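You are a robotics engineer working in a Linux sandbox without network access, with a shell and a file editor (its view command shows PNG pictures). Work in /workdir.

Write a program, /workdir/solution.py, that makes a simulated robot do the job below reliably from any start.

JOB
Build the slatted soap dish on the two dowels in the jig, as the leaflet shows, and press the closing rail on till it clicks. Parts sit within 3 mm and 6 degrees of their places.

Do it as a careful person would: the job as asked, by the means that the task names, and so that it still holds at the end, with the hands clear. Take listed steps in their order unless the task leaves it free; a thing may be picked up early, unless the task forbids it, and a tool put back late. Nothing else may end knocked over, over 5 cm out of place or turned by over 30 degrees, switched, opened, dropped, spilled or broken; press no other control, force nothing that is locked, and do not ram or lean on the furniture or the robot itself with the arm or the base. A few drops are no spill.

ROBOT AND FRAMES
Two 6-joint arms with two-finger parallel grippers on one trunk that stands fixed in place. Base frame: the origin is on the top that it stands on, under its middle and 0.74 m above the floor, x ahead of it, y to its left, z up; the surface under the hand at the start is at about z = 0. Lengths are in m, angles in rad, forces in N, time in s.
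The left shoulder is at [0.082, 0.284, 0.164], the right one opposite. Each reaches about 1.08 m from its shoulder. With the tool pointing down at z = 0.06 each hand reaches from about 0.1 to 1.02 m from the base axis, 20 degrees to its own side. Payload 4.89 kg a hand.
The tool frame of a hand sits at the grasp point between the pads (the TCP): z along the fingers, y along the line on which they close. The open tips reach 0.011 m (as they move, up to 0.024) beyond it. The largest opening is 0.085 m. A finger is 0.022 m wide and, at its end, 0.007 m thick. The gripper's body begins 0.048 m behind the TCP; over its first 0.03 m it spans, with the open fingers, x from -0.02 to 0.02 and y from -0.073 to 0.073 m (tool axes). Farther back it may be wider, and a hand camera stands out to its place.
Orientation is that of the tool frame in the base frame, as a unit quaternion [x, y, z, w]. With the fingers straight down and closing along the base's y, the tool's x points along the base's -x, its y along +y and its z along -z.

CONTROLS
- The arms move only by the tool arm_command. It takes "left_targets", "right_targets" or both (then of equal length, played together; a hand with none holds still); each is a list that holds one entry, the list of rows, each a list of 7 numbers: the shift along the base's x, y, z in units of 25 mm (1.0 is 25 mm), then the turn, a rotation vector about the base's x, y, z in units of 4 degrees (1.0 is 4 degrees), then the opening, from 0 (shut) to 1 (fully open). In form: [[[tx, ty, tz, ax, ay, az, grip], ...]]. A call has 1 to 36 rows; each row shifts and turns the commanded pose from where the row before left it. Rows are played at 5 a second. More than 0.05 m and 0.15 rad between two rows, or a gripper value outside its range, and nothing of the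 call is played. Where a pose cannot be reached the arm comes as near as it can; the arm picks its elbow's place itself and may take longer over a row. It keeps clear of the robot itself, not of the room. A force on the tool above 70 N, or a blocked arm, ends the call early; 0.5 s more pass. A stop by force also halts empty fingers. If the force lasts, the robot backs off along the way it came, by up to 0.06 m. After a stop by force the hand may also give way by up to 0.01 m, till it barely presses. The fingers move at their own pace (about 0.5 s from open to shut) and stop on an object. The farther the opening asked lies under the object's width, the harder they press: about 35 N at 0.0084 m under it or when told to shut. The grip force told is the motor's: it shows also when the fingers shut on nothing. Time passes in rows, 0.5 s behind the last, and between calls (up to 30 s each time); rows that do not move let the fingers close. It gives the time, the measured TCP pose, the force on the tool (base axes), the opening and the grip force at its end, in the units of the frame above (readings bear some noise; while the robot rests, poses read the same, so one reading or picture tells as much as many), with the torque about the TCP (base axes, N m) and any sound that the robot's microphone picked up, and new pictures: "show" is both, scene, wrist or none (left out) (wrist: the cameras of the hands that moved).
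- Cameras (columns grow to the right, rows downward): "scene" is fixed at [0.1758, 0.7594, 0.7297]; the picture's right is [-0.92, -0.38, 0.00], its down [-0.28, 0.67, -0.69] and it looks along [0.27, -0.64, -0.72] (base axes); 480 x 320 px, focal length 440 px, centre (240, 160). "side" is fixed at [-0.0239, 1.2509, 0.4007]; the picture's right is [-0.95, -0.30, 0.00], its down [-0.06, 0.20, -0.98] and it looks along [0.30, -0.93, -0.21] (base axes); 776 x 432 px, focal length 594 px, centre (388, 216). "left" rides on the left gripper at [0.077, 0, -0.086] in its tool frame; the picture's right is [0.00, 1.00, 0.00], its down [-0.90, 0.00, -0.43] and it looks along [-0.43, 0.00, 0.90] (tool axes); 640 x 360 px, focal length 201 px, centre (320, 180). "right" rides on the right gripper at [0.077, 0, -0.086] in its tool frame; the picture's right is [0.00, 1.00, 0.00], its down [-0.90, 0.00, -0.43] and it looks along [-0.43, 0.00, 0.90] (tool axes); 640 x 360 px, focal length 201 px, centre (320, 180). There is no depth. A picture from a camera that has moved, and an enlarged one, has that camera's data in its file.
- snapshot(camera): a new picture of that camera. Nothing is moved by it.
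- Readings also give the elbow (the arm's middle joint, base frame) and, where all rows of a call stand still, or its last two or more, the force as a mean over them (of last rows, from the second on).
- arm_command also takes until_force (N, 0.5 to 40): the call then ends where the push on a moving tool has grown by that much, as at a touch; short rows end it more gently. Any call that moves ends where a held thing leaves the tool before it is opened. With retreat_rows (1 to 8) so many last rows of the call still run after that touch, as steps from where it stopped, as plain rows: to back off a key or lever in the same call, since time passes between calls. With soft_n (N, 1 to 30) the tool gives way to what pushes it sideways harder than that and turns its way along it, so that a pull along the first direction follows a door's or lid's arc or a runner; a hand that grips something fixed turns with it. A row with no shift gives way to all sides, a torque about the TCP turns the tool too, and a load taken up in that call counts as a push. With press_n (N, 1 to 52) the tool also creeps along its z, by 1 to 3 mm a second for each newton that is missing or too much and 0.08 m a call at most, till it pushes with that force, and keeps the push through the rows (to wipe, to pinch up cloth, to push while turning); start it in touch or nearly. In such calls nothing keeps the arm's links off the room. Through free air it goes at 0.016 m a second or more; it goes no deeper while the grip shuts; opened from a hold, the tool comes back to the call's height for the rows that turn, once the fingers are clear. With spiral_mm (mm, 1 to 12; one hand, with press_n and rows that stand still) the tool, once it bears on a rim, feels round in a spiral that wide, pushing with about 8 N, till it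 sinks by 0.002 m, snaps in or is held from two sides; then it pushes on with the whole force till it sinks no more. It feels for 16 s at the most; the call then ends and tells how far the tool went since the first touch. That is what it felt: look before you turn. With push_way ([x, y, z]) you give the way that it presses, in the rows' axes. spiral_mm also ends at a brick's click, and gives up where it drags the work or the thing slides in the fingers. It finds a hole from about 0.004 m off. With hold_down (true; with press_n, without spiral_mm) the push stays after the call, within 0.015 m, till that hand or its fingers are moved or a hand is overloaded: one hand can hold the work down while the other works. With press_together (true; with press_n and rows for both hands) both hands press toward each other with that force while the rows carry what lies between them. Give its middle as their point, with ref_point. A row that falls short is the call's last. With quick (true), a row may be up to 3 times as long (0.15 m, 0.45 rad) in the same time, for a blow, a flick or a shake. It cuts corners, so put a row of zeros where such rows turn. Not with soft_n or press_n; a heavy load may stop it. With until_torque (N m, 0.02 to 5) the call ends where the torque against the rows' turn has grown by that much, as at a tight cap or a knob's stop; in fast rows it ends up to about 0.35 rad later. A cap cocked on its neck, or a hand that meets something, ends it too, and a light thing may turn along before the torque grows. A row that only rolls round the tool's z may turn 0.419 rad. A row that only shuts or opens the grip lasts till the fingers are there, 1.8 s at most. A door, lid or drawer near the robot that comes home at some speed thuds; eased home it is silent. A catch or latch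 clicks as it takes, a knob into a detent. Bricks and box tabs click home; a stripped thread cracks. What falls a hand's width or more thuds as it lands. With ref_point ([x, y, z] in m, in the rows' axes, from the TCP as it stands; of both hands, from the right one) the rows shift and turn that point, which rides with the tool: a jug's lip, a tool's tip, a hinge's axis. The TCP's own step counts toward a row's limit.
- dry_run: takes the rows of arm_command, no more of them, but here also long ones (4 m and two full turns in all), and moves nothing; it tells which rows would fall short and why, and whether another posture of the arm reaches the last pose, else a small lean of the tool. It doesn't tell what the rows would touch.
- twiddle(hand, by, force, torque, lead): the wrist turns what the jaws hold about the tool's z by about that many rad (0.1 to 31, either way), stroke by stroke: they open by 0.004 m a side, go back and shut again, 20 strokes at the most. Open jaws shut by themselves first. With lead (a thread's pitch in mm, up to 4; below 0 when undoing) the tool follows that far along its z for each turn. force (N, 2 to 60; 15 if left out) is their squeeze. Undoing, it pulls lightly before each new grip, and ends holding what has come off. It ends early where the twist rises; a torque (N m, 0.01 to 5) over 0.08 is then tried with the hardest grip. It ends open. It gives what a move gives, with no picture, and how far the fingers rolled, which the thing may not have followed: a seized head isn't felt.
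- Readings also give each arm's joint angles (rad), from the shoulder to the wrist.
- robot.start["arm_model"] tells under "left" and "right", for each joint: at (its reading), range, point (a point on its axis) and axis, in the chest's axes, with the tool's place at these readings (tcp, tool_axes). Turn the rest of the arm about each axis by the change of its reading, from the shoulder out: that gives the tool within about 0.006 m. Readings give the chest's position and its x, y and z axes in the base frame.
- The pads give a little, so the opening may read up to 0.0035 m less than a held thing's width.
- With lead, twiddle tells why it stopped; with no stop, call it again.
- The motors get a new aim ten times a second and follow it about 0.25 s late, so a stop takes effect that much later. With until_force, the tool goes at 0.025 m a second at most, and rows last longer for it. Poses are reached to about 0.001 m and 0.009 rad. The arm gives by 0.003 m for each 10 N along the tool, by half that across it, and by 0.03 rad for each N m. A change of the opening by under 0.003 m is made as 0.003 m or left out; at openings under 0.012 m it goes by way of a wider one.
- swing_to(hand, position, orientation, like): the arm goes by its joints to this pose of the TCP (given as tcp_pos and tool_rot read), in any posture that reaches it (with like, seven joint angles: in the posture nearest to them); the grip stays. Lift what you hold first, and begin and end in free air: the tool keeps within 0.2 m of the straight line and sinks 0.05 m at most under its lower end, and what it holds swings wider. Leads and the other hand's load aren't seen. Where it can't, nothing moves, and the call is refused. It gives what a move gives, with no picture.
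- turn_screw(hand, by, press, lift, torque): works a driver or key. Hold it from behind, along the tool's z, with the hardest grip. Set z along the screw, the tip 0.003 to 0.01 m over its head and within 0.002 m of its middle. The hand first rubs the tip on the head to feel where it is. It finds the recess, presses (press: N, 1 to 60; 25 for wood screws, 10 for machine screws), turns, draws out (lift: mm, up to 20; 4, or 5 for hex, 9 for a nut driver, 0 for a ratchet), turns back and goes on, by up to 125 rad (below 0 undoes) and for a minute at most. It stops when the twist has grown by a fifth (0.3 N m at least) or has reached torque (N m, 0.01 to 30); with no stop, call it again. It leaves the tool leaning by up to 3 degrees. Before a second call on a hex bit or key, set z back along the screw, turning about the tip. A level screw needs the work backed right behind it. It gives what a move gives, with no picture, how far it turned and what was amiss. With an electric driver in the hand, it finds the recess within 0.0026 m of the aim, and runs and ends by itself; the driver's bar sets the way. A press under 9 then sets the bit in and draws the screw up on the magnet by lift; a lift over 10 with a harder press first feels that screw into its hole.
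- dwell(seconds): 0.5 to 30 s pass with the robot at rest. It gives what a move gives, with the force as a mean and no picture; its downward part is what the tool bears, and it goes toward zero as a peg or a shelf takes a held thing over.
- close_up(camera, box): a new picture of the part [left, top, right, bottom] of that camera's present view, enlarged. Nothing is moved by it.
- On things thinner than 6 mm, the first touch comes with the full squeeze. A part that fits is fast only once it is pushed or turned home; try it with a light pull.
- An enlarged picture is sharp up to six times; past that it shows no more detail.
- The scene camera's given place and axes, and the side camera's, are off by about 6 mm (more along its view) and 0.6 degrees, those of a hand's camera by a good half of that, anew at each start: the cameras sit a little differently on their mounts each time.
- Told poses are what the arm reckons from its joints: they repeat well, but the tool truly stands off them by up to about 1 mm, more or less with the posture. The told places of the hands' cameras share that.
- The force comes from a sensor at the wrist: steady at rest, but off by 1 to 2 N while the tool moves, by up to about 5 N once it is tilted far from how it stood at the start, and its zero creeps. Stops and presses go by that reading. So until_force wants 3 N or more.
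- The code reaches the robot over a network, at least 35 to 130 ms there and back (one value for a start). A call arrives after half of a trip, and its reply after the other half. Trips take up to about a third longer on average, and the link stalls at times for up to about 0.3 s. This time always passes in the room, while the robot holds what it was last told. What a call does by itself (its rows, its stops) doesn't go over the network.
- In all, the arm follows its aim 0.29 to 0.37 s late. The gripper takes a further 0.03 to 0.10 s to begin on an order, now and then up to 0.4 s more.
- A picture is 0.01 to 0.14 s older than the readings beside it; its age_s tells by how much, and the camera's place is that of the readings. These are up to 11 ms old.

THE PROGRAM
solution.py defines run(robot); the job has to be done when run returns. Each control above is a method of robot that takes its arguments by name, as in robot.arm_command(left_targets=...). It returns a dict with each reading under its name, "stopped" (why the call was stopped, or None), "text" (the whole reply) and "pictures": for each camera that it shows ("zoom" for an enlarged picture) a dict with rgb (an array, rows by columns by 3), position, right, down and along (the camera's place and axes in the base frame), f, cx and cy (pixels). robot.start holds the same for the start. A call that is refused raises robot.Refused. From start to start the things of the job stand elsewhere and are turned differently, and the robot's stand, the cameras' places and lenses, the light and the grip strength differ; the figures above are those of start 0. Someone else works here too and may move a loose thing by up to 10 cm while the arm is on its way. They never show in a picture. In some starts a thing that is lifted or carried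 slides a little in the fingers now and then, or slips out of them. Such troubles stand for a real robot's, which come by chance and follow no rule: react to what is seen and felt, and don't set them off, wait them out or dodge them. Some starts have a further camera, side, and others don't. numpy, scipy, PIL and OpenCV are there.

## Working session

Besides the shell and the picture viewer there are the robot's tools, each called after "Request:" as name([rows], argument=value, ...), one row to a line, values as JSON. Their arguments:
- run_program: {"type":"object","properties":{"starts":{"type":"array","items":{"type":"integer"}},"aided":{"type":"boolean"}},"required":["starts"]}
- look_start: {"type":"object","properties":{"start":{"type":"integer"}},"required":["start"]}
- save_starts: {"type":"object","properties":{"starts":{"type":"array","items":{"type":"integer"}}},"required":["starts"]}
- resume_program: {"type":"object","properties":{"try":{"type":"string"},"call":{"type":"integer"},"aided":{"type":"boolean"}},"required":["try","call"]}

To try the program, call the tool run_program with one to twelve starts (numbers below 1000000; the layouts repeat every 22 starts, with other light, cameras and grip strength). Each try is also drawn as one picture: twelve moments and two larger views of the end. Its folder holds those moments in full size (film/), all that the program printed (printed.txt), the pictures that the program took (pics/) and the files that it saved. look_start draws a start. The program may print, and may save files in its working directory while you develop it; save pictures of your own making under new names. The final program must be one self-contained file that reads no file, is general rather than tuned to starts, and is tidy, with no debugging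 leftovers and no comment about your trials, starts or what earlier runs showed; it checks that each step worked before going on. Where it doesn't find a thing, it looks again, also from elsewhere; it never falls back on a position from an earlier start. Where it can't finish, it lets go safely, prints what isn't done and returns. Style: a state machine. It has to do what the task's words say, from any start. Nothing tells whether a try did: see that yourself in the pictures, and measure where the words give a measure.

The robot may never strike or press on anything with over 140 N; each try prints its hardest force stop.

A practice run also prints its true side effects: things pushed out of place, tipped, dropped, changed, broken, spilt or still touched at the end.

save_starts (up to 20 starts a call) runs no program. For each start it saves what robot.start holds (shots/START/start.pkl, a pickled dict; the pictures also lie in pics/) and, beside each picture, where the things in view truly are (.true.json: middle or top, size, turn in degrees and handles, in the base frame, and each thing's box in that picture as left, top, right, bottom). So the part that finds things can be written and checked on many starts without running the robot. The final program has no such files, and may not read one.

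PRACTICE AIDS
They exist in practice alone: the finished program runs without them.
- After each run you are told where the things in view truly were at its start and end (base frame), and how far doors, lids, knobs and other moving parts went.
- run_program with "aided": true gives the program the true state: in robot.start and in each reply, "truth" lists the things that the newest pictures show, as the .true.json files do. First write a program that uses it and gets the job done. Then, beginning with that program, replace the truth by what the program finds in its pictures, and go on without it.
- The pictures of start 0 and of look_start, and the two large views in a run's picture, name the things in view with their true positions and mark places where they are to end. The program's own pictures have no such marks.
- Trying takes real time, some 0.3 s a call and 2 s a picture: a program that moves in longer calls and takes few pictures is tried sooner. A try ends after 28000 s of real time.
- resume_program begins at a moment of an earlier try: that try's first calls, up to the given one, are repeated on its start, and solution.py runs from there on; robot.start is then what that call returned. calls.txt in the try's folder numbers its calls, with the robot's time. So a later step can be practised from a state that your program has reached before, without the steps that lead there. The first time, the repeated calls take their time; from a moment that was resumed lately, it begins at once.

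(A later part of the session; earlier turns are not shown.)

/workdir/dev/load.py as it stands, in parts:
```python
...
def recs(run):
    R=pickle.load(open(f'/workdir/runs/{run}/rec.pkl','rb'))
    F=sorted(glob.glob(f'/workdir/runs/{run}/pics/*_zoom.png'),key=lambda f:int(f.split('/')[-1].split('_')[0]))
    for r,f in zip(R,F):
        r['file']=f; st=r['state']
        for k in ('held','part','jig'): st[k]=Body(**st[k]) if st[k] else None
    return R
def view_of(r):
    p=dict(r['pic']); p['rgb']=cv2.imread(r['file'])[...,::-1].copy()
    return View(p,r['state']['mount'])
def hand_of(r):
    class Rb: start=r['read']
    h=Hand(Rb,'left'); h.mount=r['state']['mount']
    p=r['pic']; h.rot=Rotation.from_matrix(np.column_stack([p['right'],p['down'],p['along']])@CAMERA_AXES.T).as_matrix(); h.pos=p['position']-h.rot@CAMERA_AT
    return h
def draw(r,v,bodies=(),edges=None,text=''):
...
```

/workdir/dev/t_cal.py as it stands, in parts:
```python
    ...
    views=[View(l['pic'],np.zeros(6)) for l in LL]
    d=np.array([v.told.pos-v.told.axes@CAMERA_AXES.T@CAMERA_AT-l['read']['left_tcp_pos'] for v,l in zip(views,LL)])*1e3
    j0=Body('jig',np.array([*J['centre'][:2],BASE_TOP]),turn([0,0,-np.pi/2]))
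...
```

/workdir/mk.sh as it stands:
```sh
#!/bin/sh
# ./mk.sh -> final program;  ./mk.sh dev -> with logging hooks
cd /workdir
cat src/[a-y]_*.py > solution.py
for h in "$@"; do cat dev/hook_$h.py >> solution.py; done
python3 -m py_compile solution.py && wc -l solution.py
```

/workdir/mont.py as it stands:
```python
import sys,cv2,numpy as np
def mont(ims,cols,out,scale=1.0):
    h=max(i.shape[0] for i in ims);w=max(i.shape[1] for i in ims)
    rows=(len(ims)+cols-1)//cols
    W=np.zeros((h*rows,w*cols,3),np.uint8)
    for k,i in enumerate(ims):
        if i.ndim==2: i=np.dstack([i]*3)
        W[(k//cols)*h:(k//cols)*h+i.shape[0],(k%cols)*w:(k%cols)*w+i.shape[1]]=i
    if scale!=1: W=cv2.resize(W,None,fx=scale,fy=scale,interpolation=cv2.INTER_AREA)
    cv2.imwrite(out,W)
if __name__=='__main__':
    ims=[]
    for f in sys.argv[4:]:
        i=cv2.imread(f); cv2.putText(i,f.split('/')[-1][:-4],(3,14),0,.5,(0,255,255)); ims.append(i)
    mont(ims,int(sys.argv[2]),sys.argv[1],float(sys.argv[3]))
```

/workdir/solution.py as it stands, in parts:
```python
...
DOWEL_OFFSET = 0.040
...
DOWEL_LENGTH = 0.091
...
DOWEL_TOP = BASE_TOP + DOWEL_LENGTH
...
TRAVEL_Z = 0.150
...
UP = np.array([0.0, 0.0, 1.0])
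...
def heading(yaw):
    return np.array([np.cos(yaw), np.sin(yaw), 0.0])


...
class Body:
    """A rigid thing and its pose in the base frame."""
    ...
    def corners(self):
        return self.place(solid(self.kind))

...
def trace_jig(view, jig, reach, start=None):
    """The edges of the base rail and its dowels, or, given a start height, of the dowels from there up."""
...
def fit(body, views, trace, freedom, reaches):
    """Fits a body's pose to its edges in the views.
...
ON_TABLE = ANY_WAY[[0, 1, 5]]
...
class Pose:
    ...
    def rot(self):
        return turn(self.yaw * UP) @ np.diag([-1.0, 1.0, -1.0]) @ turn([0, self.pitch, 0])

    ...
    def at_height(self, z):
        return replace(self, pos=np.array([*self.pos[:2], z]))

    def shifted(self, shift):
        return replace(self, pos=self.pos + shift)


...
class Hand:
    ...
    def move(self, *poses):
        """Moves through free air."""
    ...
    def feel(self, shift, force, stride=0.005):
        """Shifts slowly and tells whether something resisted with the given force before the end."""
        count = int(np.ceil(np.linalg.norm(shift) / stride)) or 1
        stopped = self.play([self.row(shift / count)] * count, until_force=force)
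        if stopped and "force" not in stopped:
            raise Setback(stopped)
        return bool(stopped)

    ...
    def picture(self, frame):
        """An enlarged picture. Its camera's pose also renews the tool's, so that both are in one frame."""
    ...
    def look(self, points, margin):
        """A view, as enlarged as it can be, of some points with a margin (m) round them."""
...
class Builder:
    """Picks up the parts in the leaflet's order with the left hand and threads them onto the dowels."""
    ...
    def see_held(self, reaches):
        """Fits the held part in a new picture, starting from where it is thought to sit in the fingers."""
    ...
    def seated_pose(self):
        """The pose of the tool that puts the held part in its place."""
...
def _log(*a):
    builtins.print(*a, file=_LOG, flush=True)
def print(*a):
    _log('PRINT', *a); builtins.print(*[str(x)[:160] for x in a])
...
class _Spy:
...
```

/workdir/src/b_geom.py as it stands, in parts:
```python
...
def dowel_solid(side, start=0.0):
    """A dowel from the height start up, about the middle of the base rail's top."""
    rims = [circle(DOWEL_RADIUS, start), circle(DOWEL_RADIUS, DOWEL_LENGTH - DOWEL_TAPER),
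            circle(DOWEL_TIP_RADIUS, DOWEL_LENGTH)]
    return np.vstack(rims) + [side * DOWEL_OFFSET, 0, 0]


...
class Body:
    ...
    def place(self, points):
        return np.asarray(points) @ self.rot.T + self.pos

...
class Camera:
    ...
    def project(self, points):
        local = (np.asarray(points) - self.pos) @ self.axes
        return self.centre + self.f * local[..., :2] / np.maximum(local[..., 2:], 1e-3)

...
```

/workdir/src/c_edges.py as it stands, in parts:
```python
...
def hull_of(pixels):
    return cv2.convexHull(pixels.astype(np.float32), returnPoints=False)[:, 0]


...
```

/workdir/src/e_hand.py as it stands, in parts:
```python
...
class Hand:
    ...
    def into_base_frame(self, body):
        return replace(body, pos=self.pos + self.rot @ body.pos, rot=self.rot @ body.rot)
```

Request:
run_program(starts=[1,2,3,4,5,6])

```text
start 1: the program ran to its end; ended at 537 s after 373 calls; force stops 0; side effects: none; picture: runs/013_start1/film.png
truly, at the start (base frame, m): spacer ring middle [0.317, -0.065, 0.005], turned -164.0 degrees; spacer ring middle [0.208, 0.019, 0.005], turned -50.0 degrees; dish slat middle [0.429, 0.427, 0.004], turned 90.0 degrees; spacer ring middle [0.396, -0.061, 0.005], turned 67.0 degrees; spacer ring middle [0.31, -0.147, 0.005], turned -23.0 degrees; dish slat middle [0.458, 0.147, 0.004], turned -99.0 degrees; spacer ring middle [0.161, 0.06, 0.005], turned 127.0 degrees; spacer ring middle [0.183, 0.159, 0.005], turned 119.0 degrees; dish slat middle [0.261, 0.111, 0.004], turned -114.0 degrees; spacer ring middle [0.424, 0.06, 0.005], turned -86.0 degrees; spacer ring middle [0.257, -0.036, 0.005], turned 1.0 degrees; dish slat middle [0.433, 0.265, 0.004], turned 147.0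 degrees; spacer ring middle [0.457, -0.085, 0.005], turned -74.0 degrees; spacer ring middle [0.445, 0.022, 0.005], turned 31.0 degrees; closing rail middle [0.251, 0.323, 0.006], turned -3.0 degrees; leaflet middle [0.618, 0.148, 0.133], turned -91.0 degrees
truly, at the end (base frame, m): spacer ring middle [0.328, 0.081, 0.061], turned -161.0 degrees; spacer ring middle [0.329, 0.08, 0.025], turned -52.0 degrees; dish slat middle [0.328, 0.12, 0.069], turned 90.0 degrees; spacer ring middle [0.328, 0.16, 0.078], turned 157.0 degrees; spacer ring middle [0.328, 0.08, 0.096], turned -68.0 degrees; dish slat middle [0.328, 0.12, 0.052], turned 90.0 degrees; spacer ring middle [0.329, 0.08, 0.043], turned 126.0 degrees; spacer ring middle [0.328, 0.16, 0.025], turned -172.0 degrees; dish slat middle [0.328, 0.121, 0.087], turned -90.0 degrees; spacer ring middle [0.328, 0.16, 0.096], turned 65.0 degrees; spacer ring middle [0.329, 0.16, 0.043], turned 91.0 degrees; dish slat middle [0.329, 0.121, 0.034], turned 90.0 degrees; spacer ring middle [0.328, 0.08, 0.078], turned -68.0 degrees; spacer ring middle [0.328, 0.16, 0.061], turned 130.0 degrees; closing rail middle [0.328, 0.12, 0.109], turned 90.0 degrees; dowelled rail middle [0.328, 0.12, 0.059], turned -90.0 degrees
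pick_up, part 12: stopped in row 4 (left hand): the held thing left the tool; the commanded pose is now the measured one
the slat has slid in the fingers
the rail has slid in the fingers
the rail has slid in the fingers
the soap dish is built

start 2: the program ran to its end; ended at 480 s after 325 calls; force stops 0; side effects: none; picture: runs/013_start2/film.png
truly, at the start (base frame, m): spacer ring middle [0.282, -0.082, 0.005], turned 91.0 degrees; spacer ring middle [0.339, -0.158, 0.005], turned -179.0 degrees; dish slat middle [0.076, 0.229, 0.004], turned 118.0 degrees; spacer ring middle [0.445, -0.145, 0.005], turned 9.0 degrees; spacer ring middle [0.25, -0.027, 0.005], turned -162.0 degrees; dish slat middle [0.256, 0.293, 0.004], turned 172.0 degrees; spacer ring middle [0.429, 0.148, 0.005], turned -150.0 degrees; spacer ring middle [0.464, 0.096, 0.005], turned -106.0 degrees; dish slat middle [0.229, 0.112, 0.004], turned -141.0 degrees; spacer ring middle [0.123, 0.02, 0.005], turned 81.0 degrees; spacer ring middle [0.137, -0.025, 0.005], turned 52.0 degrees; dish slat middle [0.375, 0.404, 0.004], turned -36.0 degrees; spacer ring middle [0.495, -0.125, 0.005], turned -62.0 degrees; spacer ring middle [0.325, -0.036, 0.005], turned 59.0 degrees; closing rail middle [0.373, 0.263, 0.006], turned -80.0 degrees; leaflet middle [0.627, 0.076, 0.133], turned -91.0 degrees
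truly, at the end (base frame, m): spacer ring middle [0.329, 0.16, 0.061], turned -179.0 degrees; spacer ring middle [0.328, 0.08, 0.096], turned -112.0 degrees; dish slat middle [0.328, 0.12, 0.087], turned 90.0 degrees; spacer ring middle [0.329, 0.08, 0.061], turned 10.0 degrees; spacer ring middle [0.328, 0.159, 0.025], turned -67.0 degrees; dish slat middle [0.329, 0.12, 0.069], turned 90.0 degrees; spacer ring middle [0.329, 0.16, 0.043], turned -22.0 degrees; spacer ring middle [0.329, 0.08, 0.025], turned -112.0 degrees; dish slat middle [0.329, 0.12, 0.034], turned 90.0 degrees; spacer ring middle [0.329, 0.159, 0.078], turned 170.0 degrees; spacer ring middle [0.328, 0.079, 0.078], turned 52.0 degrees; dish slat middle [0.329, 0.12, 0.052], turned -90.0 degrees; spacer ring middle [0.328, 0.159, 0.096], turned -65.0 degrees; spacer ring middle [0.329, 0.08, 0.043], turned 65.0 degrees; closing rail middle [0.328, 0.12, 0.109], turned -90.0 degrees; dowelled rail middle [0.328, 0.12, 0.059], turned -90.0 degrees
approach, part 13: the ring is not where it was seen
the soap dish is built

start 3: the program ran to its end; ended at 720 s after 449 calls; force stops 0; side effects: sd base tipped; sd base was pushed out of place; picture: runs/013_start3/film.png
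truly, at the start (base frame, m): spacer ring middle [0.361, 0.205, 0.005], turned -22.0 degrees; spacer ring middle [0.236, -0.038, 0.005], turned 154.0 degrees; dish slat middle [0.21, 0.445, 0.004], turned -154.0 degrees; spacer ring middle [0.357, 0.353, 0.005], turned 84.0 degrees; spacer ring middle [0.194, 0.03, 0.005], turned -175.0 degrees; dish slat middle [0.081, 0.26, 0.004], turned -29.0 degrees; spacer ring middle [0.39, 0.279, 0.005], turned -39.0 degrees; spacer ring middle [0.362, 0.073, 0.005], turned -97.0 degrees; dish slat middle [0.308, 0.392, 0.004], turned -103.0 degrees; spacer ring middle [0.369, 0.125, 0.005], turned -162.0 degrees; spacer ring middle [0.404, 0.193, 0.005], turned 12.0 degrees; dish slat middle [0.472, 0.452, 0.004], turned -81.0 degrees; spacer ring middle [0.319, 0.008, 0.005], turned -177.0 degrees; spacer ring middle [0.009, 0.093, 0.005], turned -136.0 degrees; closing rail middle [0.177, 0.124, 0.006], turned 84.0 degrees; leaflet middle [0.583, 0.161, 0.133], turned -89.0 degrees
truly, at the end (base frame, m): spacer ring middle [0.332, 0.115, 0.007], turned 35.0 degrees; spacer ring middle [0.388, 0.414, 0.007], turned 86.0 degrees; dish slat middle [0.198, 0.178, 0.018], turned 86.0 degrees; spacer ring middle [0.239, 0.136, 0.025], turned 89.0 degrees; spacer ring middle [0.241, 0.217, 0.026], turned -94.0 degrees; dish slat middle [0.294, 0.17, 0.025], turned -102.0 degrees; spacer ring middle [0.262, 0.216, 0.029], turned 94.0 degrees; spacer ring middle [0.211, 0.138, 0.02], turned -85.0 degrees; dish slat middle [0.229, 0.177, 0.024], turned -92.0 degrees; spacer ring middle [0.215, 0.218, 0.021], turned -105.0 degrees; spacer ring middle [0.287, 0.211, 0.025], turned 77.0 degrees; dish slat middle [0.251,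 0.176, 0.028], turned -91.0 degrees; spacer ring middle [0.26, 0.136, 0.029], turned -42.0 degrees; spacer ring middle [0.284, 0.208, 0.039], turned -86.0 degrees; closing rail middle [0.177, 0.124, 0.006], turned 84.0 degrees; display soap middle [0.588, 0.495, 0.037], turned -81.0 degrees
the slat has slid in the fingers
the slat has slid in the fingers
thread, part 10: the ring does not go down to its place
approach, part 10: the ring is not where it was seen
approach, part 14: the ring is not where it was seen
not put on: ring, rail
not done: the closing rail has not clicked home

start 4: the program ran to its end; ended at 846 s after 606 calls; force stops 1, the hardest at 92 N; side effects: none; picture: runs/013_start4/film.png
truly, at the start (base frame, m): spacer ring middle [0.043, 0.058, 0.005], turned 3.0 degrees; spacer ring middle [0.133, 0.035, 0.005], turned 20.0 degrees; dish slat middle [0.248, -0.11, 0.004], turned 176.0 degrees; spacer ring middle [0.196, -0.169, 0.005], turned -28.0 degrees; spacer ring middle [0.319, 0.122, 0.005], turned -83.0 degrees; dish slat middle [0.108, 0.18, 0.004], turned 31.0 degrees; spacer ring middle [0.302, 0.04, 0.005], turned -136.0 degrees; spacer ring middle [0.091, 0.054, 0.005], turned -92.0 degrees; dish slat middle [0.236, 0.249, 0.004], turned -92.0 degrees; spacer ring middle [0.269, -0.062, 0.005], turned -121.0 degrees; spacer ring middle [0.174, -0.014, 0.005], turned -179.0 degrees; dish slat middle [0.264, 0.412, 0.004], turned 85.0 degrees; spacer ring middle [0.321, -0.207, 0.005], turned 51.0 degrees; spacer ring middle [0.118, -0.102, 0.005], turned 83.0 degrees; closing rail middle [0.377, 0.173, 0.006], turned 108.0 degrees; leaflet middle [0.522, 0.07, 0.133], turned -90.0 degrees
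truly, at the end (base frame, m): spacer ring middle [0.043, 0.058, 0.005], turned 3.0 degrees; spacer ring middle [0.228, 0.11, 0.025], turned 67.0 degrees; dish slat middle [0.228, 0.071, 0.034], turned 90.0 degrees; spacer ring middle [0.229, 0.11, 0.061], turned 79.0 degrees; spacer ring middle [0.228, 0.11, 0.043], turned 52.0 degrees; dish slat middle [0.229, 0.07, 0.069], turned 90.0 degrees; spacer ring middle [0.228, 0.11, 0.096], turned 95.0 degrees; spacer ring middle [0.229, 0.03, 0.025], turned -90.0 degrees; dish slat middle [0.229, 0.071, 0.052], turned -90.0 degrees; spacer ring middle [0.229, 0.11, 0.078], turned -20.0 degrees; spacer ring middle [0.228, 0.03, 0.078], turned -179.0 degrees; dish slat middle [0.229, 0.07, 0.087], turned -90.0 degrees; spacer ring middle [0.229, 0.031, 0.061], turned 51.0 degrees; spacer ring middle [0.228, 0.031, 0.043], turned 81.0 degrees; closing rail middle [0.377, 0.173, 0.006], turned 108.0 degrees; dowelled rail middle [0.228, 0.07, 0.059], turned -90.0 degrees
the slat has slid in the fingers
set_down, part 6: stopped in row 3 (left hand): the held thing left the tool; the commanded pose is now the measured one
aim, part 11: stopped in row 12 (left hand): the held thing left the tool; the commanded pose is now the measured one
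the slat has slid in the fingers
the slat has slid in the fingers
the slat has slid in the fingers
the slat has slid in the fingers
the slat has slid in the fingers
the slat has slid in the fingers
the slat has slid in the fingers
the slat has slid in the fingers
the slat has slid in the fingers
approach, part 14: stopped in row 11 (left hand): the force on the tool passed its limit at 92 N (the readings are from after the stop); the commanded pose is n
approach, part 14: the ring is not where it was seen
no ring can be found or reached
not put on: ring, rail
not done: the closing rail has not clicked home

start 5: the program ran to its end; ended at 551 s after 376 calls; force stops 0; side effects: none; picture: runs/013_start5/film.png
truly, at the start (base frame, m): spacer ring middle [0.311, -0.118, 0.005], turned -57.0 degrees; spacer ring middle [0.442, -0.178, 0.005], turned 53.0 degrees; dish slat middle [0.167, 0.271, 0.004], turned 124.0 degrees; spacer ring middle [0.298, 0.186, 0.005], turned -136.0 degrees; spacer ring middle [0.144, -0.081, 0.005], turned 86.0 degrees; dish slat middle [0.002, 0.169, 0.004], turned -64.0 degrees; spacer ring middle [0.102, 0.058, 0.005], turned -33.0 degrees; spacer ring middle [0.177, -0.163, 0.005], turned -53.0 degrees; dish slat middle [0.253, 0.297, 0.004], turned 83.0 degrees; spacer ring middle [0.363, 0.25, 0.005], turned -148.0 degrees; spacer ring middle [0.274, -0.106, 0.005], turned -108.0 degrees; dish slat middle [0.351, 0.386, 0.004], turned -1.0 degrees; spacer ring middle [0.389, -0.103, 0.005], turned 131.0 degrees; spacer ring middle [0.051, -0.135, 0.005], turned -134.0 degrees; closing rail middle [0.325, -0.013, 0.006], turned -80.0 degrees; leaflet middle [0.521, 0.063, 0.133], turned -88.0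 degrees
truly, at the end (base frame, m): spacer ring middle [0.228, 0.109, 0.061], turned 22.0 degrees; spacer ring middle [0.228, 0.03, 0.096], turned 158.0 degrees; dish slat middle [0.228, 0.07, 0.069], turned 90.0 degrees; spacer ring middle [0.228, 0.03, 0.025], turned -136.0 degrees; spacer ring middle [0.228, 0.11, 0.043], turned 174.0 degrees; dish slat middle [0.229, 0.07, 0.087], turned -90.0 degrees; spacer ring middle [0.228, 0.11, 0.078], turned 37.0 degrees; dish slat middle [0.228, 0.07, 0.052], turned 90.0 degrees; spacer ring middle [0.228, 0.03, 0.061], turned -149.0 degrees; spacer ring middle [0.228, 0.03, 0.043], turned -93.0 degrees; dish slat middle [0.229, 0.07, 0.034], turned -90.0 degrees; spacer ring middle [0.228, 0.03, 0.078], turned 130.0 degrees; spacer ring middle [0.228, 0.11, 0.096], turned -44.0 degrees; closing rail middle [0.228, 0.07, 0.109], turned -90.0 degrees; dowelled rail middle [0.228, 0.07, 0.059], turned -90.0 degrees; leaflet middle [0.521, 0.063, 0.133], turned -88.0 degrees
thread, part 7: the ring does not go down to its place
the rail has slid in the fingers
the soap dish is built

start 6: the program ran to its end; ended at 505 s after 350 calls; force stops 0; side effects: none; picture: runs/013_start6/film.png
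truly, at the start (base frame, m): spacer ring middle [0.28, -0.099, 0.005], turned 143.0 degrees; spacer ring middle [0.298, 0.074, 0.005], turned 115.0 degrees; dish slat middle [0.091, 0.287, 0.004], turned -62.0 degrees; spacer ring middle [0.343, 0.053, 0.005], turned -104.0 degrees; spacer ring middle [0.37, -0.019, 0.005], turned -39.0 degrees; dish slat middle [0.392, 0.349, 0.004], turned 100.0 degrees; spacer ring middle [0.26, -0.152, 0.005], turned 126.0 degrees; spacer ring middle [0.209, 0.204, 0.005], turned 59.0 degrees; dish slat middle [0.242, 0.311, 0.004], turned -87.0 degrees; spacer ring middle [0.309, -0.154, 0.005], turned 25.0 degrees; spacer ring middle [0.379, 0.055, 0.005], turned 79.0 degrees; dish slat middle [0.326, 0.241, 0.004], turned -100.0 degrees; spacer ring middle [0.17, -0.059, 0.005], turned -135.0 degrees; spacer ring middle [0.211, -0.103, 0.005], turned -96.0 degrees; closing rail middle [0.009, 0.156, 0.006], turned -155.0 degrees; leaflet middle [0.528, 0.069, 0.133], turned -91.0 degrees
truly, at the end (base frame, m): spacer ring middle [0.228, 0.11, 0.061], turned -113.0 degrees; spacer ring middle [0.228, 0.03, 0.096], turned -79.0 degrees; dish slat middle [0.228, 0.07, 0.069], turned -90.0 degrees; spacer ring middle [0.228, 0.11, 0.096], turned -52.0 degrees; spacer ring middle [0.228, 0.03, 0.025], turned -36.0 degrees; dish slat middle [0.228, 0.07, 0.052], turned 90.0 degrees; spacer ring middle [0.228, 0.03, 0.061], turned 126.0 degrees; spacer ring middle [0.228, 0.11, 0.025], turned 170.0 degrees; dish slat middle [0.228, 0.07, 0.087], turned -90.0 degrees; spacer ring middle [0.227, 0.11, 0.078], turned 113.0 degrees; spacer ring middle [0.228, 0.03, 0.078], turned 78.0 degrees; dish slat middle [0.228, 0.07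, 0.034], turned 90.0 degrees; spacer ring middle [0.228, 0.11, 0.043], turned -46.0 degrees; spacer ring middle [0.228, 0.03, 0.043], turned -97.0 degrees; closing rail middle [0.009, 0.156, 0.006], turned -155.0 degrees; leaflet middle [0.554, 0.058, 0.133], turned -90.0 degrees
measure_jig, part 1: stopped in row 14 (left hand): the arm was blocked; the commanded pose is now the measured one
no rail can be found or reached
not put on: rail
not done: the closing rail has not clicked home
```

```bash
cd /workdir; for d in runs/013_*; do echo $d; grep -E "PRINT|END|heard|leaves|left the|slip" $d/log.txt | cut -c1-220; done
```

```text
runs/013_start1
  #216 t325.2 l n=4  [236.8  54.5 159.4] F [0.4, -0.4, -0.3] w 0.0 stopped in row 4 (left hand): the held thing left the tool; the commanded pose is now the measured one 
PRINT pick_up, part 12: stopped in row 4 (left hand): the held thing left the tool; the commanded pose is now the measured one
PRINT the slat has slid in the fingers
PRINT the rail has slid in the fingers
PRINT the rail has slid in the fingers
  #370 t533.9 l n=10 {'press_n': 25} [329.9 119.2 138.1] F [-2.1, 0.8, 24.6] w 0.0  ['heard: snap']
PRINT the soap dish is built
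END t 537.1 step 15 pressed True real 849
runs/013_start2
PRINT approach, part 13: the ring is not where it was seen
  #322 t476.2 l n=10 {'press_n': 25} [330.  119.3 138.2] F [-1.0, 1.3, 26.2] w 0.0  ['heard: snap']
PRINT the soap dish is built
END t 479.8 step 15 pressed True real 781
runs/013_start3
PRINT the slat has slid in the fingers
PRINT the slat has slid in the fingers
PRINT thread, part 10: the ring does not go down to its place
PRINT approach, part 10: the ring is not where it was seen
PRINT approach, part 14: the ring is not where it was seen
PRINT not put on: ring, rail
PRINT not done: the closing rail has not clicked home
END t 720.1 step 13 pressed False real 997
runs/013_start4
PRINT the slat has slid in the fingers
  #151 t210.3 l n=3  [288.9 210.1  51. ] F [0.2, -0.3, 0.3] w 0.0 stopped in row 3 (left hand): the held thing left the tool; the commanded pose is now the measured one 
PRINT set_down, part 6: stopped in row 3 (left hand): the held thing left the tool; the commanded pose is now the measured one
  #274 t382.6 l n=24  [273.   34.8 149.8] F [0.1, 0.2, 0.5] w 0.0 stopped in row 12 (left hand): the held thing left the tool; the commanded pose is now the measured one ['heard: thud']
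PRINT aim, part 11: stopped in row 12 (left hand): the held thing left the tool; the commanded pose is now the measured one
PRINT the slat has slid in the fingers
PRINT the slat has slid in the fingers
PRINT the slat has slid in the fingers
PRINT the slat has slid in the fingers
PRINT the slat has slid in the fingers
PRINT the slat has slid in the fingers
PRINT the slat has slid in the fingers
PRINT the slat has slid in the fingers
PRINT the slat has slid in the fingers
PRINT approach, part 14: stopped in row 11 (left hand): the force on the tool passed its limit at 92 N (the readings are from after the stop); the commanded pose is now the measured one
PRINT approach, part 14: the ring is not where it was seen
PRINT no ring can be found or reached
PRINT not put on: ring, rail
PRINT not done: the closing rail has not clicked home
END t 846.0 step 13 pressed False real 1125
runs/013_start5
PRINT thread, part 7: the ring does not go down to its place
PRINT the rail has slid in the fingers
  #373 t547.8 l n=10 {'press_n': 25} [229.8  69.3 138.4] F [-1.4, 1.0, 23.9] w 0.0  ['heard: snap']
PRINT the soap dish is built
END t 551.4 step 15 pressed True real 885
runs/013_start6
PRINT measure_jig, part 1: stopped in row 14 (left hand): the arm was blocked; the commanded pose is now the measured one
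PRINT no rail can be found or reached
PRINT not put on: rail
PRINT not done: the closing rail has not clicked home
END t 505.4 step 14 pressed False real 813
```

```bash
cd /workdir && sed -n '/== aim step 8/,/== survey step 9/p' runs/013_start3/log.txt | cut -c1-175 | tail -75
```

```text
== aim step 8 att 2
  #214 t347.1 l n=18  [228.1 170.4 149.8] F [0.6, -0.3, 0.4] w 0.0189  
  #215 pic 47
    held slat [ 0.9   0.07 22.19] yaw 179.9 tilt 0.1 sup 0.85 -> seen slat [ 1.22  0.03 21.63] yaw 179.9 tilt 0.1 sup 0.85
== thread step 8 att 2
  #216 t348.5 l n=2  [278.5 169.4 150.8] F [-0.2, -0.6, 0.5] w 0.0189  
  #217 t349.7 l n=2  [278.6 169.  139.9] F [0.3, -0.6, 0.8] w 0.0189  
    settle err [-0.37  0.29  0.27] [ 0.08  0.08 -0.14]
  #218 t352.1 l n=8 {'until_force': 16} [278.2 169.1 131.7] F [0.5, -0.7, 1.1] w 0.0189  
  #219 t354.7 l n=9 {'until_force': 16} [278.5 168.8  91.3] F [0.3, -1.0, 2.1] w 0.0189  
== release step 8 att 2
  #220 t356.0 l n=2  [278.5 168.8  91.3] F [0.5, -0.6, 1.2] w 0.0321  
  #221 t357.2 l n=2  [278.3 169.1 149.3] F [0.4, -0.8, 0.0] w 0.0321  
== choose step 9 att 0
    ring [236.29 -37.51   5.  ] yaw -0.6 tilt 0.0 sup 1.00 yaw -90 pitch 0.00 off 0.000
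== approach step 9 att 1
  #223 t361.8 l n=6  [236.8 -37.1 149.8] F [0.5, -0.2, 0.5] w 0.0291  
  #224 pic 48
    ring [236.67 -38.84   5.  ] yaw -1.1 tilt 0.0 sup 1.00 yaw -90 pitch 0.00 off 0.000
== pick_up step 9 att 1
  #225 t363.5 l n=3  [236.6 -38.1  46.5] F [0.3, -0.8, 0.9] w 0.0291  
  #226 t365.2 l n=5 {'until_force': 6} [236.6 -38.1  25.5] F [0.4, -0.9, 1.1] w 0.0291  
  #227 t366.6 l n=2  [236.6 -38.1  25.4] F [0.3, -1.2, 0.9] w 0.0159  
  #228 pic 49
    held ring [-0.1   0.   20.43] yaw 90.8 tilt 0.0 sup 1.00 -> seen ring [-1.1   0.13 20.42] yaw 90.8 tilt 0.0 sup 0.94
  #229 t368.4 l n=4  [236.5 -37.9 150.5] F [0.4, -0.8, 0.2] w 0.0159  
== aim step 9 att 1
  #230 t372.2 l n=15  [289.6 209.2 150.3] F [0.7, -1.0, 0.8] w 0.0159  
  #231 pic 50
    held ring [-1.1   0.13 20.42] yaw 90.8 tilt 0.0 sup 0.94 -> seen ring [-1.13  0.1  20.42] yaw 90.8 tilt 0.0 sup 0.82
== thread step 9 att 1
  #232 t373.4 l n=1  [277.4 210.1 150. ] F [0.9, -1.0, 0.4] w 0.0159  
  #233 t374.6 l n=2  [276.6 210.7 138.5] F [0.8, -0.9, 0.8] w 0.0159  
  #234 t375.8 l n=2  [277.1 209.7 138.7] F [0.7, -0.8, 0.7] w 0.0159  
    settle err [0.01 0.33 0.68] [ 0.11  0.11 -0.23]
  #235 t378.1 l n=8 {'until_force': 16} [277.3 209.6 134. ] F [0.3, 0.7, 9.2] w 0.0159  
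  #236 t380.8 l n=8 {'until_force': 16} [277.6 209.7 102.3] F [0.1, -0.6, 2.2] w 0.0144 stopped in row 8 (left hand): the force on the tool changed by as much as was asked; th
PRINT thread, part 10: the ring does not go down to its place
== recover step 9 att 2
  #237 t382.0 l n=2  [276.8 209.5 149.6] F [0.5, -0.9, 0.2] w 0.0144  
== set_down step 9 att 2
  #239 t384.9 l n=4  [348.8 290.9 160.6] F [0.4, -1.0, 0.7] w 0.0144  
  #240 t386.3 l n=3  [348.7 289.8  50.6] F [0.8, -0.9, 1.2] w 0.0144  
  #241 t388.9 l n=9 {'until_force': 4} [349.  291.3  24.9] F [0.5, -1.1, 1.0] w 0.0144  
  #242 t390.3 l n=2  [349.  291.3  24.9] F [0.3, -0.8, 1.1] w 0.0291  
  #243 t391.9 l n=4  [348.3 290.3 159.9] F [0.8, -1.0, 0.1] w 0.0291  
== choose step 9 att 2
    ring [349.97 290.72   5.  ] yaw 89.4 tilt 0.0 sup 1.00 yaw 0 pitch 0.00 off 0.000
== approach step 9 att 3
  #245 t395.2 l n=1  [350.8 291.1 150.5] F [0.3, -1.1, 0.8] w 0.0291  
  #246 pic 51
    ring [349.97 290.72   5.  ] yaw 89.4 tilt 0.0 sup 1.00 yaw 0 pitch 0.00 off 0.000
PRINT approach, part 10: the ring is not where it was seen
== recover step 9 att 4
== survey step 9 att 4
```

View /workdir/runs/013_start3/film.png

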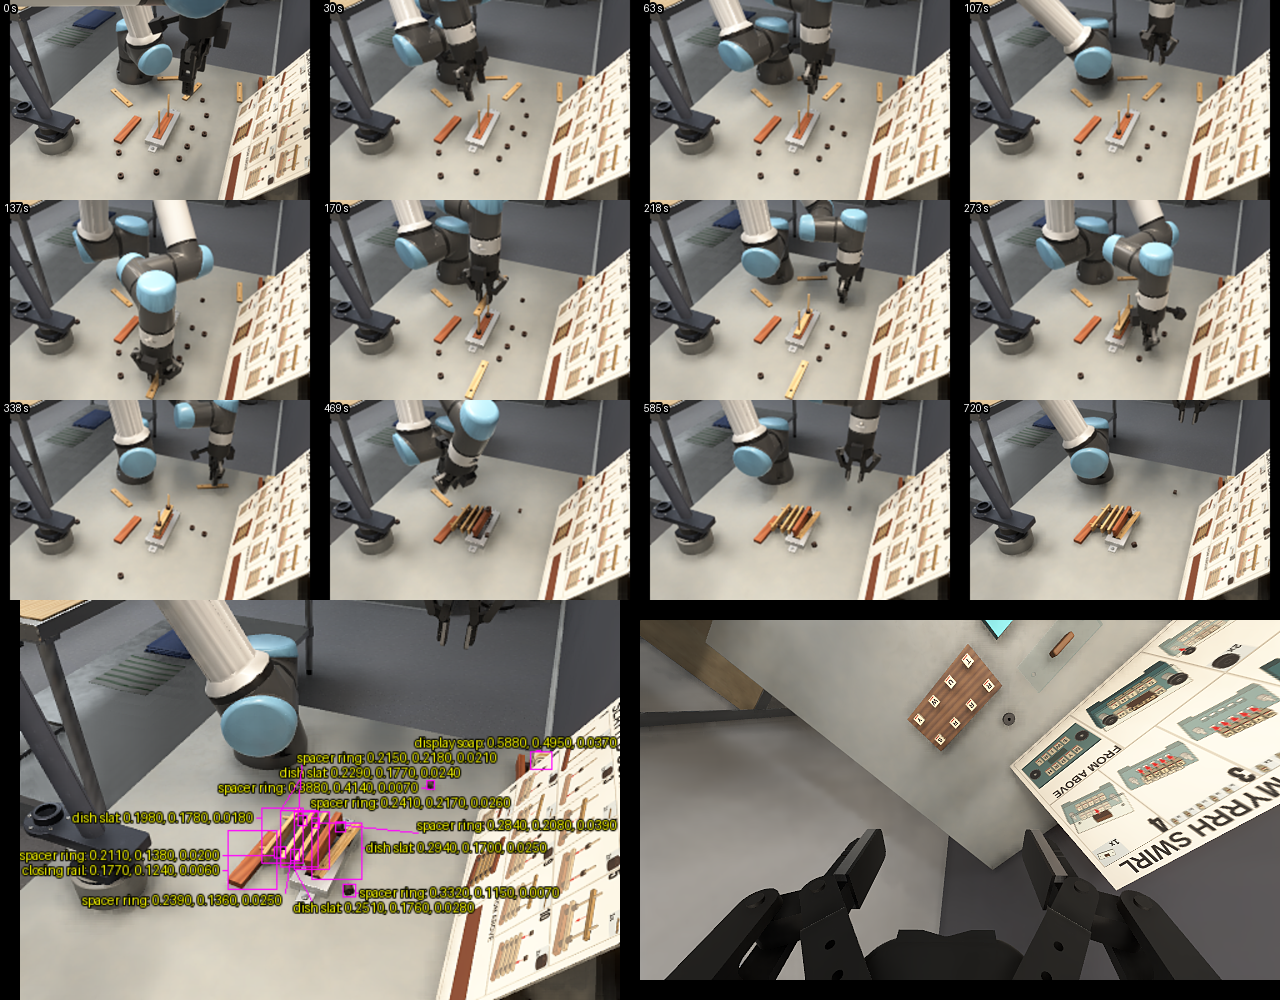

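```bash
cd /workdir && grep -A12 "== thread step 6" runs/013_start5/log.txt | cut -c1-150 | head -14; cat > dev/t_x.py <<'EOF'
exec(open('dev/load.py').read())
ims=[]
for run,steps in (('013_start3',(0,4,7,9)),('013_start5',(4,6))):
  for r in recs(run):
    st=r['state']
    if st['name']=='aim' and st['step'] in steps:
        v=view_of(r); h=hand_of(r); im=draw(r,v,[h.into_base_frame(st['held'])],None,'%s %d'%(run,st['step']))
        for s in(-1,1):
            px=v.camera.project(st['jig'].place(dowel_solid(s))); cv2.polylines(im,[np.round(px[hull_of(px)]*16).astype(np.int32)],True,(255,0,255),1,cv2.LINE_AA,4)
        ims.append(im[:,120:520])
mont(ims,4,'pics/m.png')
EOF
python3 dev/t_x.py
```

```text
== thread step 6 att 1
  #156 t239.8 l n=1  [228.2 111.  149.9] F [0.2, -0.4, -0.1] w 0.0155  
  #157 t241.0 l n=2  [228.2 110.  142.2] F [0.4, 0.4, -0.3] w 0.0155  
  #158 t242.2 l n=2  [228.4 109.8 139.4] F [0.5, 0.1, -0.1] w 0.0155  
  #159 t243.3 l n=2  [227.1 109.8 139.1] F [0.5, 0.8, -0.4] w 0.0155  
    settle err [0.62 0.63 1.47] [ 0.23 -0.11 -0.11]
  #160 t245.9 l n=9 {'until_force': 16} [227.3 109.5 135.7] F [0.4, 1.6, 10.7] w 0.0152  
  #161 t247.5 l n=11 {'until_force': 16} [227.2 109.9 125.4] F [0.4, -0.5, -0.9] w 0.0148 stopped in row 5 (left hand): the force on the tool changed 
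PRINT thread, part 7: the ring does not go down to its place
== recover step 6 att 2
  #162 t248.4 l n=1  [226.9 109.8 151.2] F [-0.2, 0.1, 0.0] w 0.0148  
== set_down step 6 att 2
  #164 t251.4 l n=4  [308.8 190.  158.9] F [0.0, 0.1, 0.2] w 0.0148  
--
```

View /workdir/pics/m.png

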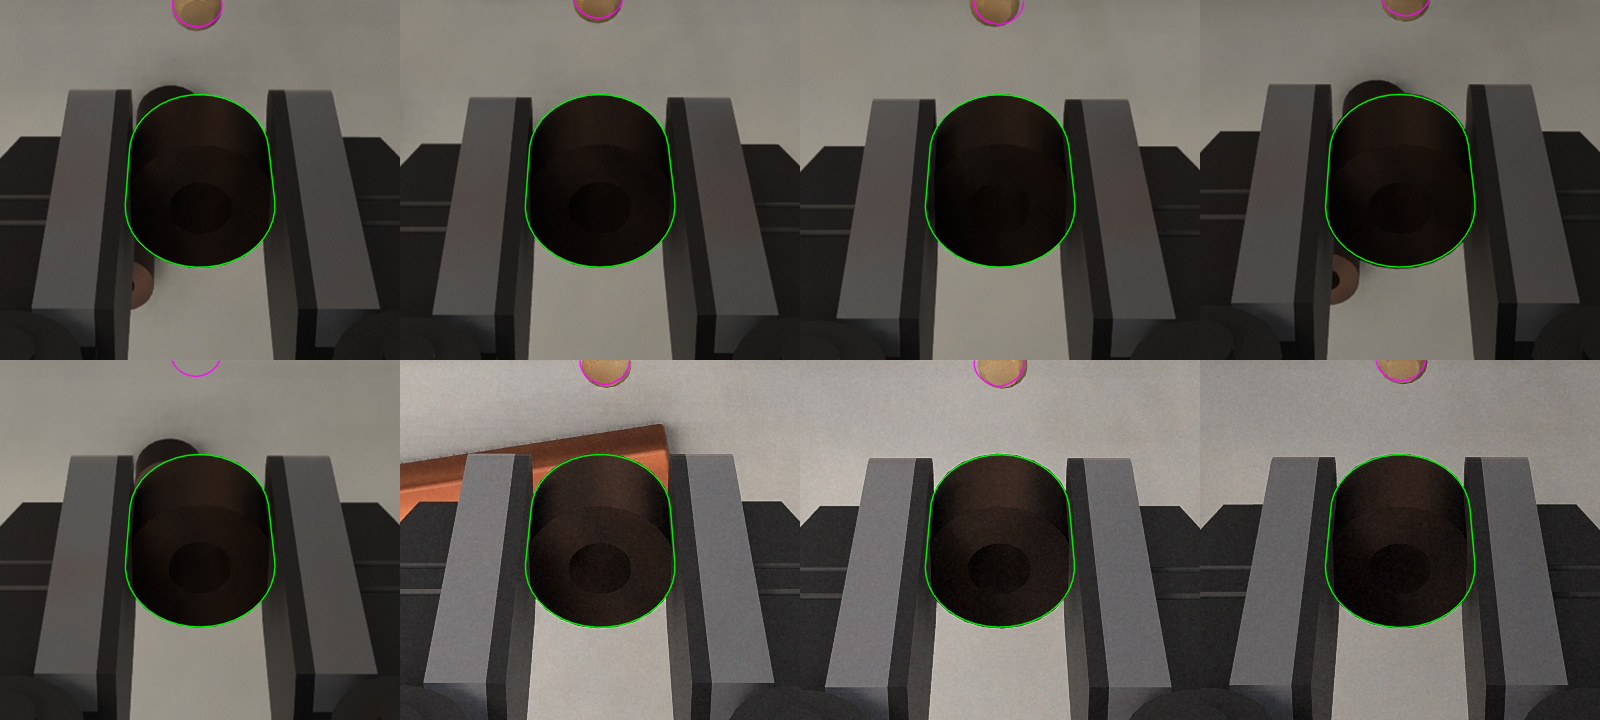

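```bash
cd /workdir
cat > dev/mkres.py <<'EOF'
# usage: mkres.py run pic_index  -> prints python defining STATE for a resumed program
import sys,pickle,numpy as np
R=pickle.load(open(f'/workdir/runs/{sys.argv[1]}/rec.pkl','rb')); r=R[int(sys.argv[2])]; st=r['state']
def B(d): return 'None' if d is None else 'Body(%r,np.array(%r),np.array(%r),%r)'%(d['kind'],np.asarray(d['pos']).tolist(),np.asarray(d['rot']).tolist(),float(d['support']))
print('\n# call',r['n'],st['name'])
print('ST=dict(step=%d,held=%s,part=%s,jig=%s,mount=np.array(%r))'%(st['step'],B(st['held']),B(st['part']),B(st['jig']),np.asarray(st['mount']).tolist()))
EOF
cat > dev/hook_probe.py <<'EOF'

def run(robot):
    b=Builder(_Spy(robot)); h=b.hand; h.mount=ST['mount']; b.jig=ST['jig']; b.held=ST['held']; b.step=ST['step']; h.opening=0.0
    rng=np.random.default_rng(1); out=[]
    for _ in range(8): h.picture([300,170,340,190]) if _<1 else None
    h.offset=h.pos-h.reading['left_tcp_pos']
    seat=b.seat(b.step); axis=b.jig.rot[:,2]
    tip=b.jig.place([-DOWEL_OFFSET,0,DOWEL_LENGTH])
    def tipnow():
        h.move(b.seated_pose().shifted(np.array([.012,0,0])).at_height(TRAVEL_Z))
        v=h.look(np.array([tip,tip-.01*UP,h.pos-.02*UP]),.006)
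        j=fit(b.jig,[v],lambda a,c,d:trace_jig(a,c,d,.075),ON_TABLE[:2],(.002,.001,.0005)); _log('TIP',(j.pos-b.jig.pos)*1e3,j.support)
    tipnow()
    for k in range(44):
        seated=b.seated_pose()
        entry=seated.shifted((DOWEL_TOP+0.003-seat.corners()[:,2].min())*axis)
        a=rng.uniform(0,6.28); r=1.5e-3*np.sqrt(rng.uniform())
        h.move(replace(entry.shifted(np.array([.008*np.cos(k),.008*np.sin(k),0])),yaw=rng.uniform(-.15,.15)),entry.shifted(r*heading(a)))
        held=b.see_held((.001,.0005)); p=h.into_base_frame(b.held); z0=p.pos[2]-.005-DOWEL_TOP; h0=h.pos.copy(); f0=h.force
        hit=h.feel(-(z0+.006)*axis,3.5,.0005)
        _log('PROBE',k,((p.pos-tip)*1e3)[:2],'hit',hit,'depth %.1f'%((h0[2]-h.pos[2]-z0)*1e3),'F',h.force-f0,'moved',((h.pos-h0)*1e3)[:2],'held',(held.pos-b.held.pos)*1e3,'w',h.width)
        h.feel((h0[2]-h.pos[2]+.001)*UP,6,.002)
        if k%11==10: tipnow()
EOF
./mk.sh dev; python3 dev/mkres.py 012_start0 16 | tee -a solution.py | cut -c1-80; cat dev/hook_probe.py >> solution.py
```

```text
1196 solution.py

# call 37 aim
ST=dict(step=0,held=Body('ring',np.array([0.00043158643261280693, 0.000157690801
```

Request:
resume_program(try="012_start0", call=36)

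```text
start 0: the program ran to its end; ended at 375 s after 187 calls; force stops 0; side effects: sd ring5 is still touched; picture: runs/014_start0/film.png
truly, at the start (base frame, m): spacer ring middle [0.26, 0.006, 0.005], turned -118.0 degrees; spacer ring middle [0.345, -0.055, 0.005], turned 82.0 degrees; dish slat middle [0.204, 0.193, 0.004], turned -124.0 degrees; spacer ring middle [0.449, 0.156, 0.005], turned 40.0 degrees; spacer ring middle [0.394, 0.112, 0.005], turned -3.0 degrees; spacer ring middle [0.408, 0.193, 0.005], turned 75.0 degrees; spacer ring middle [0.218, 0.057, 0.005], turned 61.0 degrees; dish slat middle [0.302, 0.321, 0.004], turned -80.0 degrees; spacer ring middle [0.288, -0.058, 0.005], turned -123.0 degrees; spacer ring middle [0.155, 0.043, 0.005], turned 119.0 degrees; dish slat middle [0.435, 0.295, 0.004], turned 121.0 degrees; spacer ring middle [0.183, -0.127, 0.005], turned -33.0 degrees; spacer ring middle [0.389, -0.172, 0.005], turned -5.0 degrees; closing rail middle [0.457, 0.005, 0.006], turned -63.0 degrees; leaflet middle [0.614, 0.141, 0.133], turned -89.0 degrees; letter a block middle [0.366, -0.226, 0.02], turned -90.0 degrees
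truly, at the end (base frame, m): spacer ring middle [0.26, 0.006, 0.005], turned -118.0 degrees; spacer ring middle [0.345, -0.055, 0.005], turned 82.0 degrees; dish slat middle [0.204, 0.193, 0.004], turned -124.0 degrees; spacer ring middle [0.449, 0.156, 0.005], turned 40.0 degrees; spacer ring middle [0.394, 0.112, 0.005], turned -3.0 degrees; dish slat middle [0.07, 0.215, 0.004], turned -85.0 degrees; spacer ring middle [0.408, 0.193, 0.005], turned 75.0 degrees; spacer ring middle [0.34, 0.16, 0.129], turned 157.0 degrees; dish slat middle [0.302, 0.321, 0.004], turned -80.0 degrees; spacer ring middle [0.288, -0.058, 0.005], turned -123.0 degrees; spacer ring middle [0.155, 0.043, 0.005], turned 119.0 degrees; dish slat middle [0.435, 0.295, 0.004], turned 121.0 degrees; spacer ring middle [0.183, -0.127, 0.005], turned -33.0 degrees; spacer ring middle [0.389, -0.172, 0.005], turned -5.0 degrees; closing rail middle [0.457, 0.005, 0.006], turned -63.0 degrees; dowelled rail middle [0.328, 0.12, 0.059], turned -90.0 degrees
```

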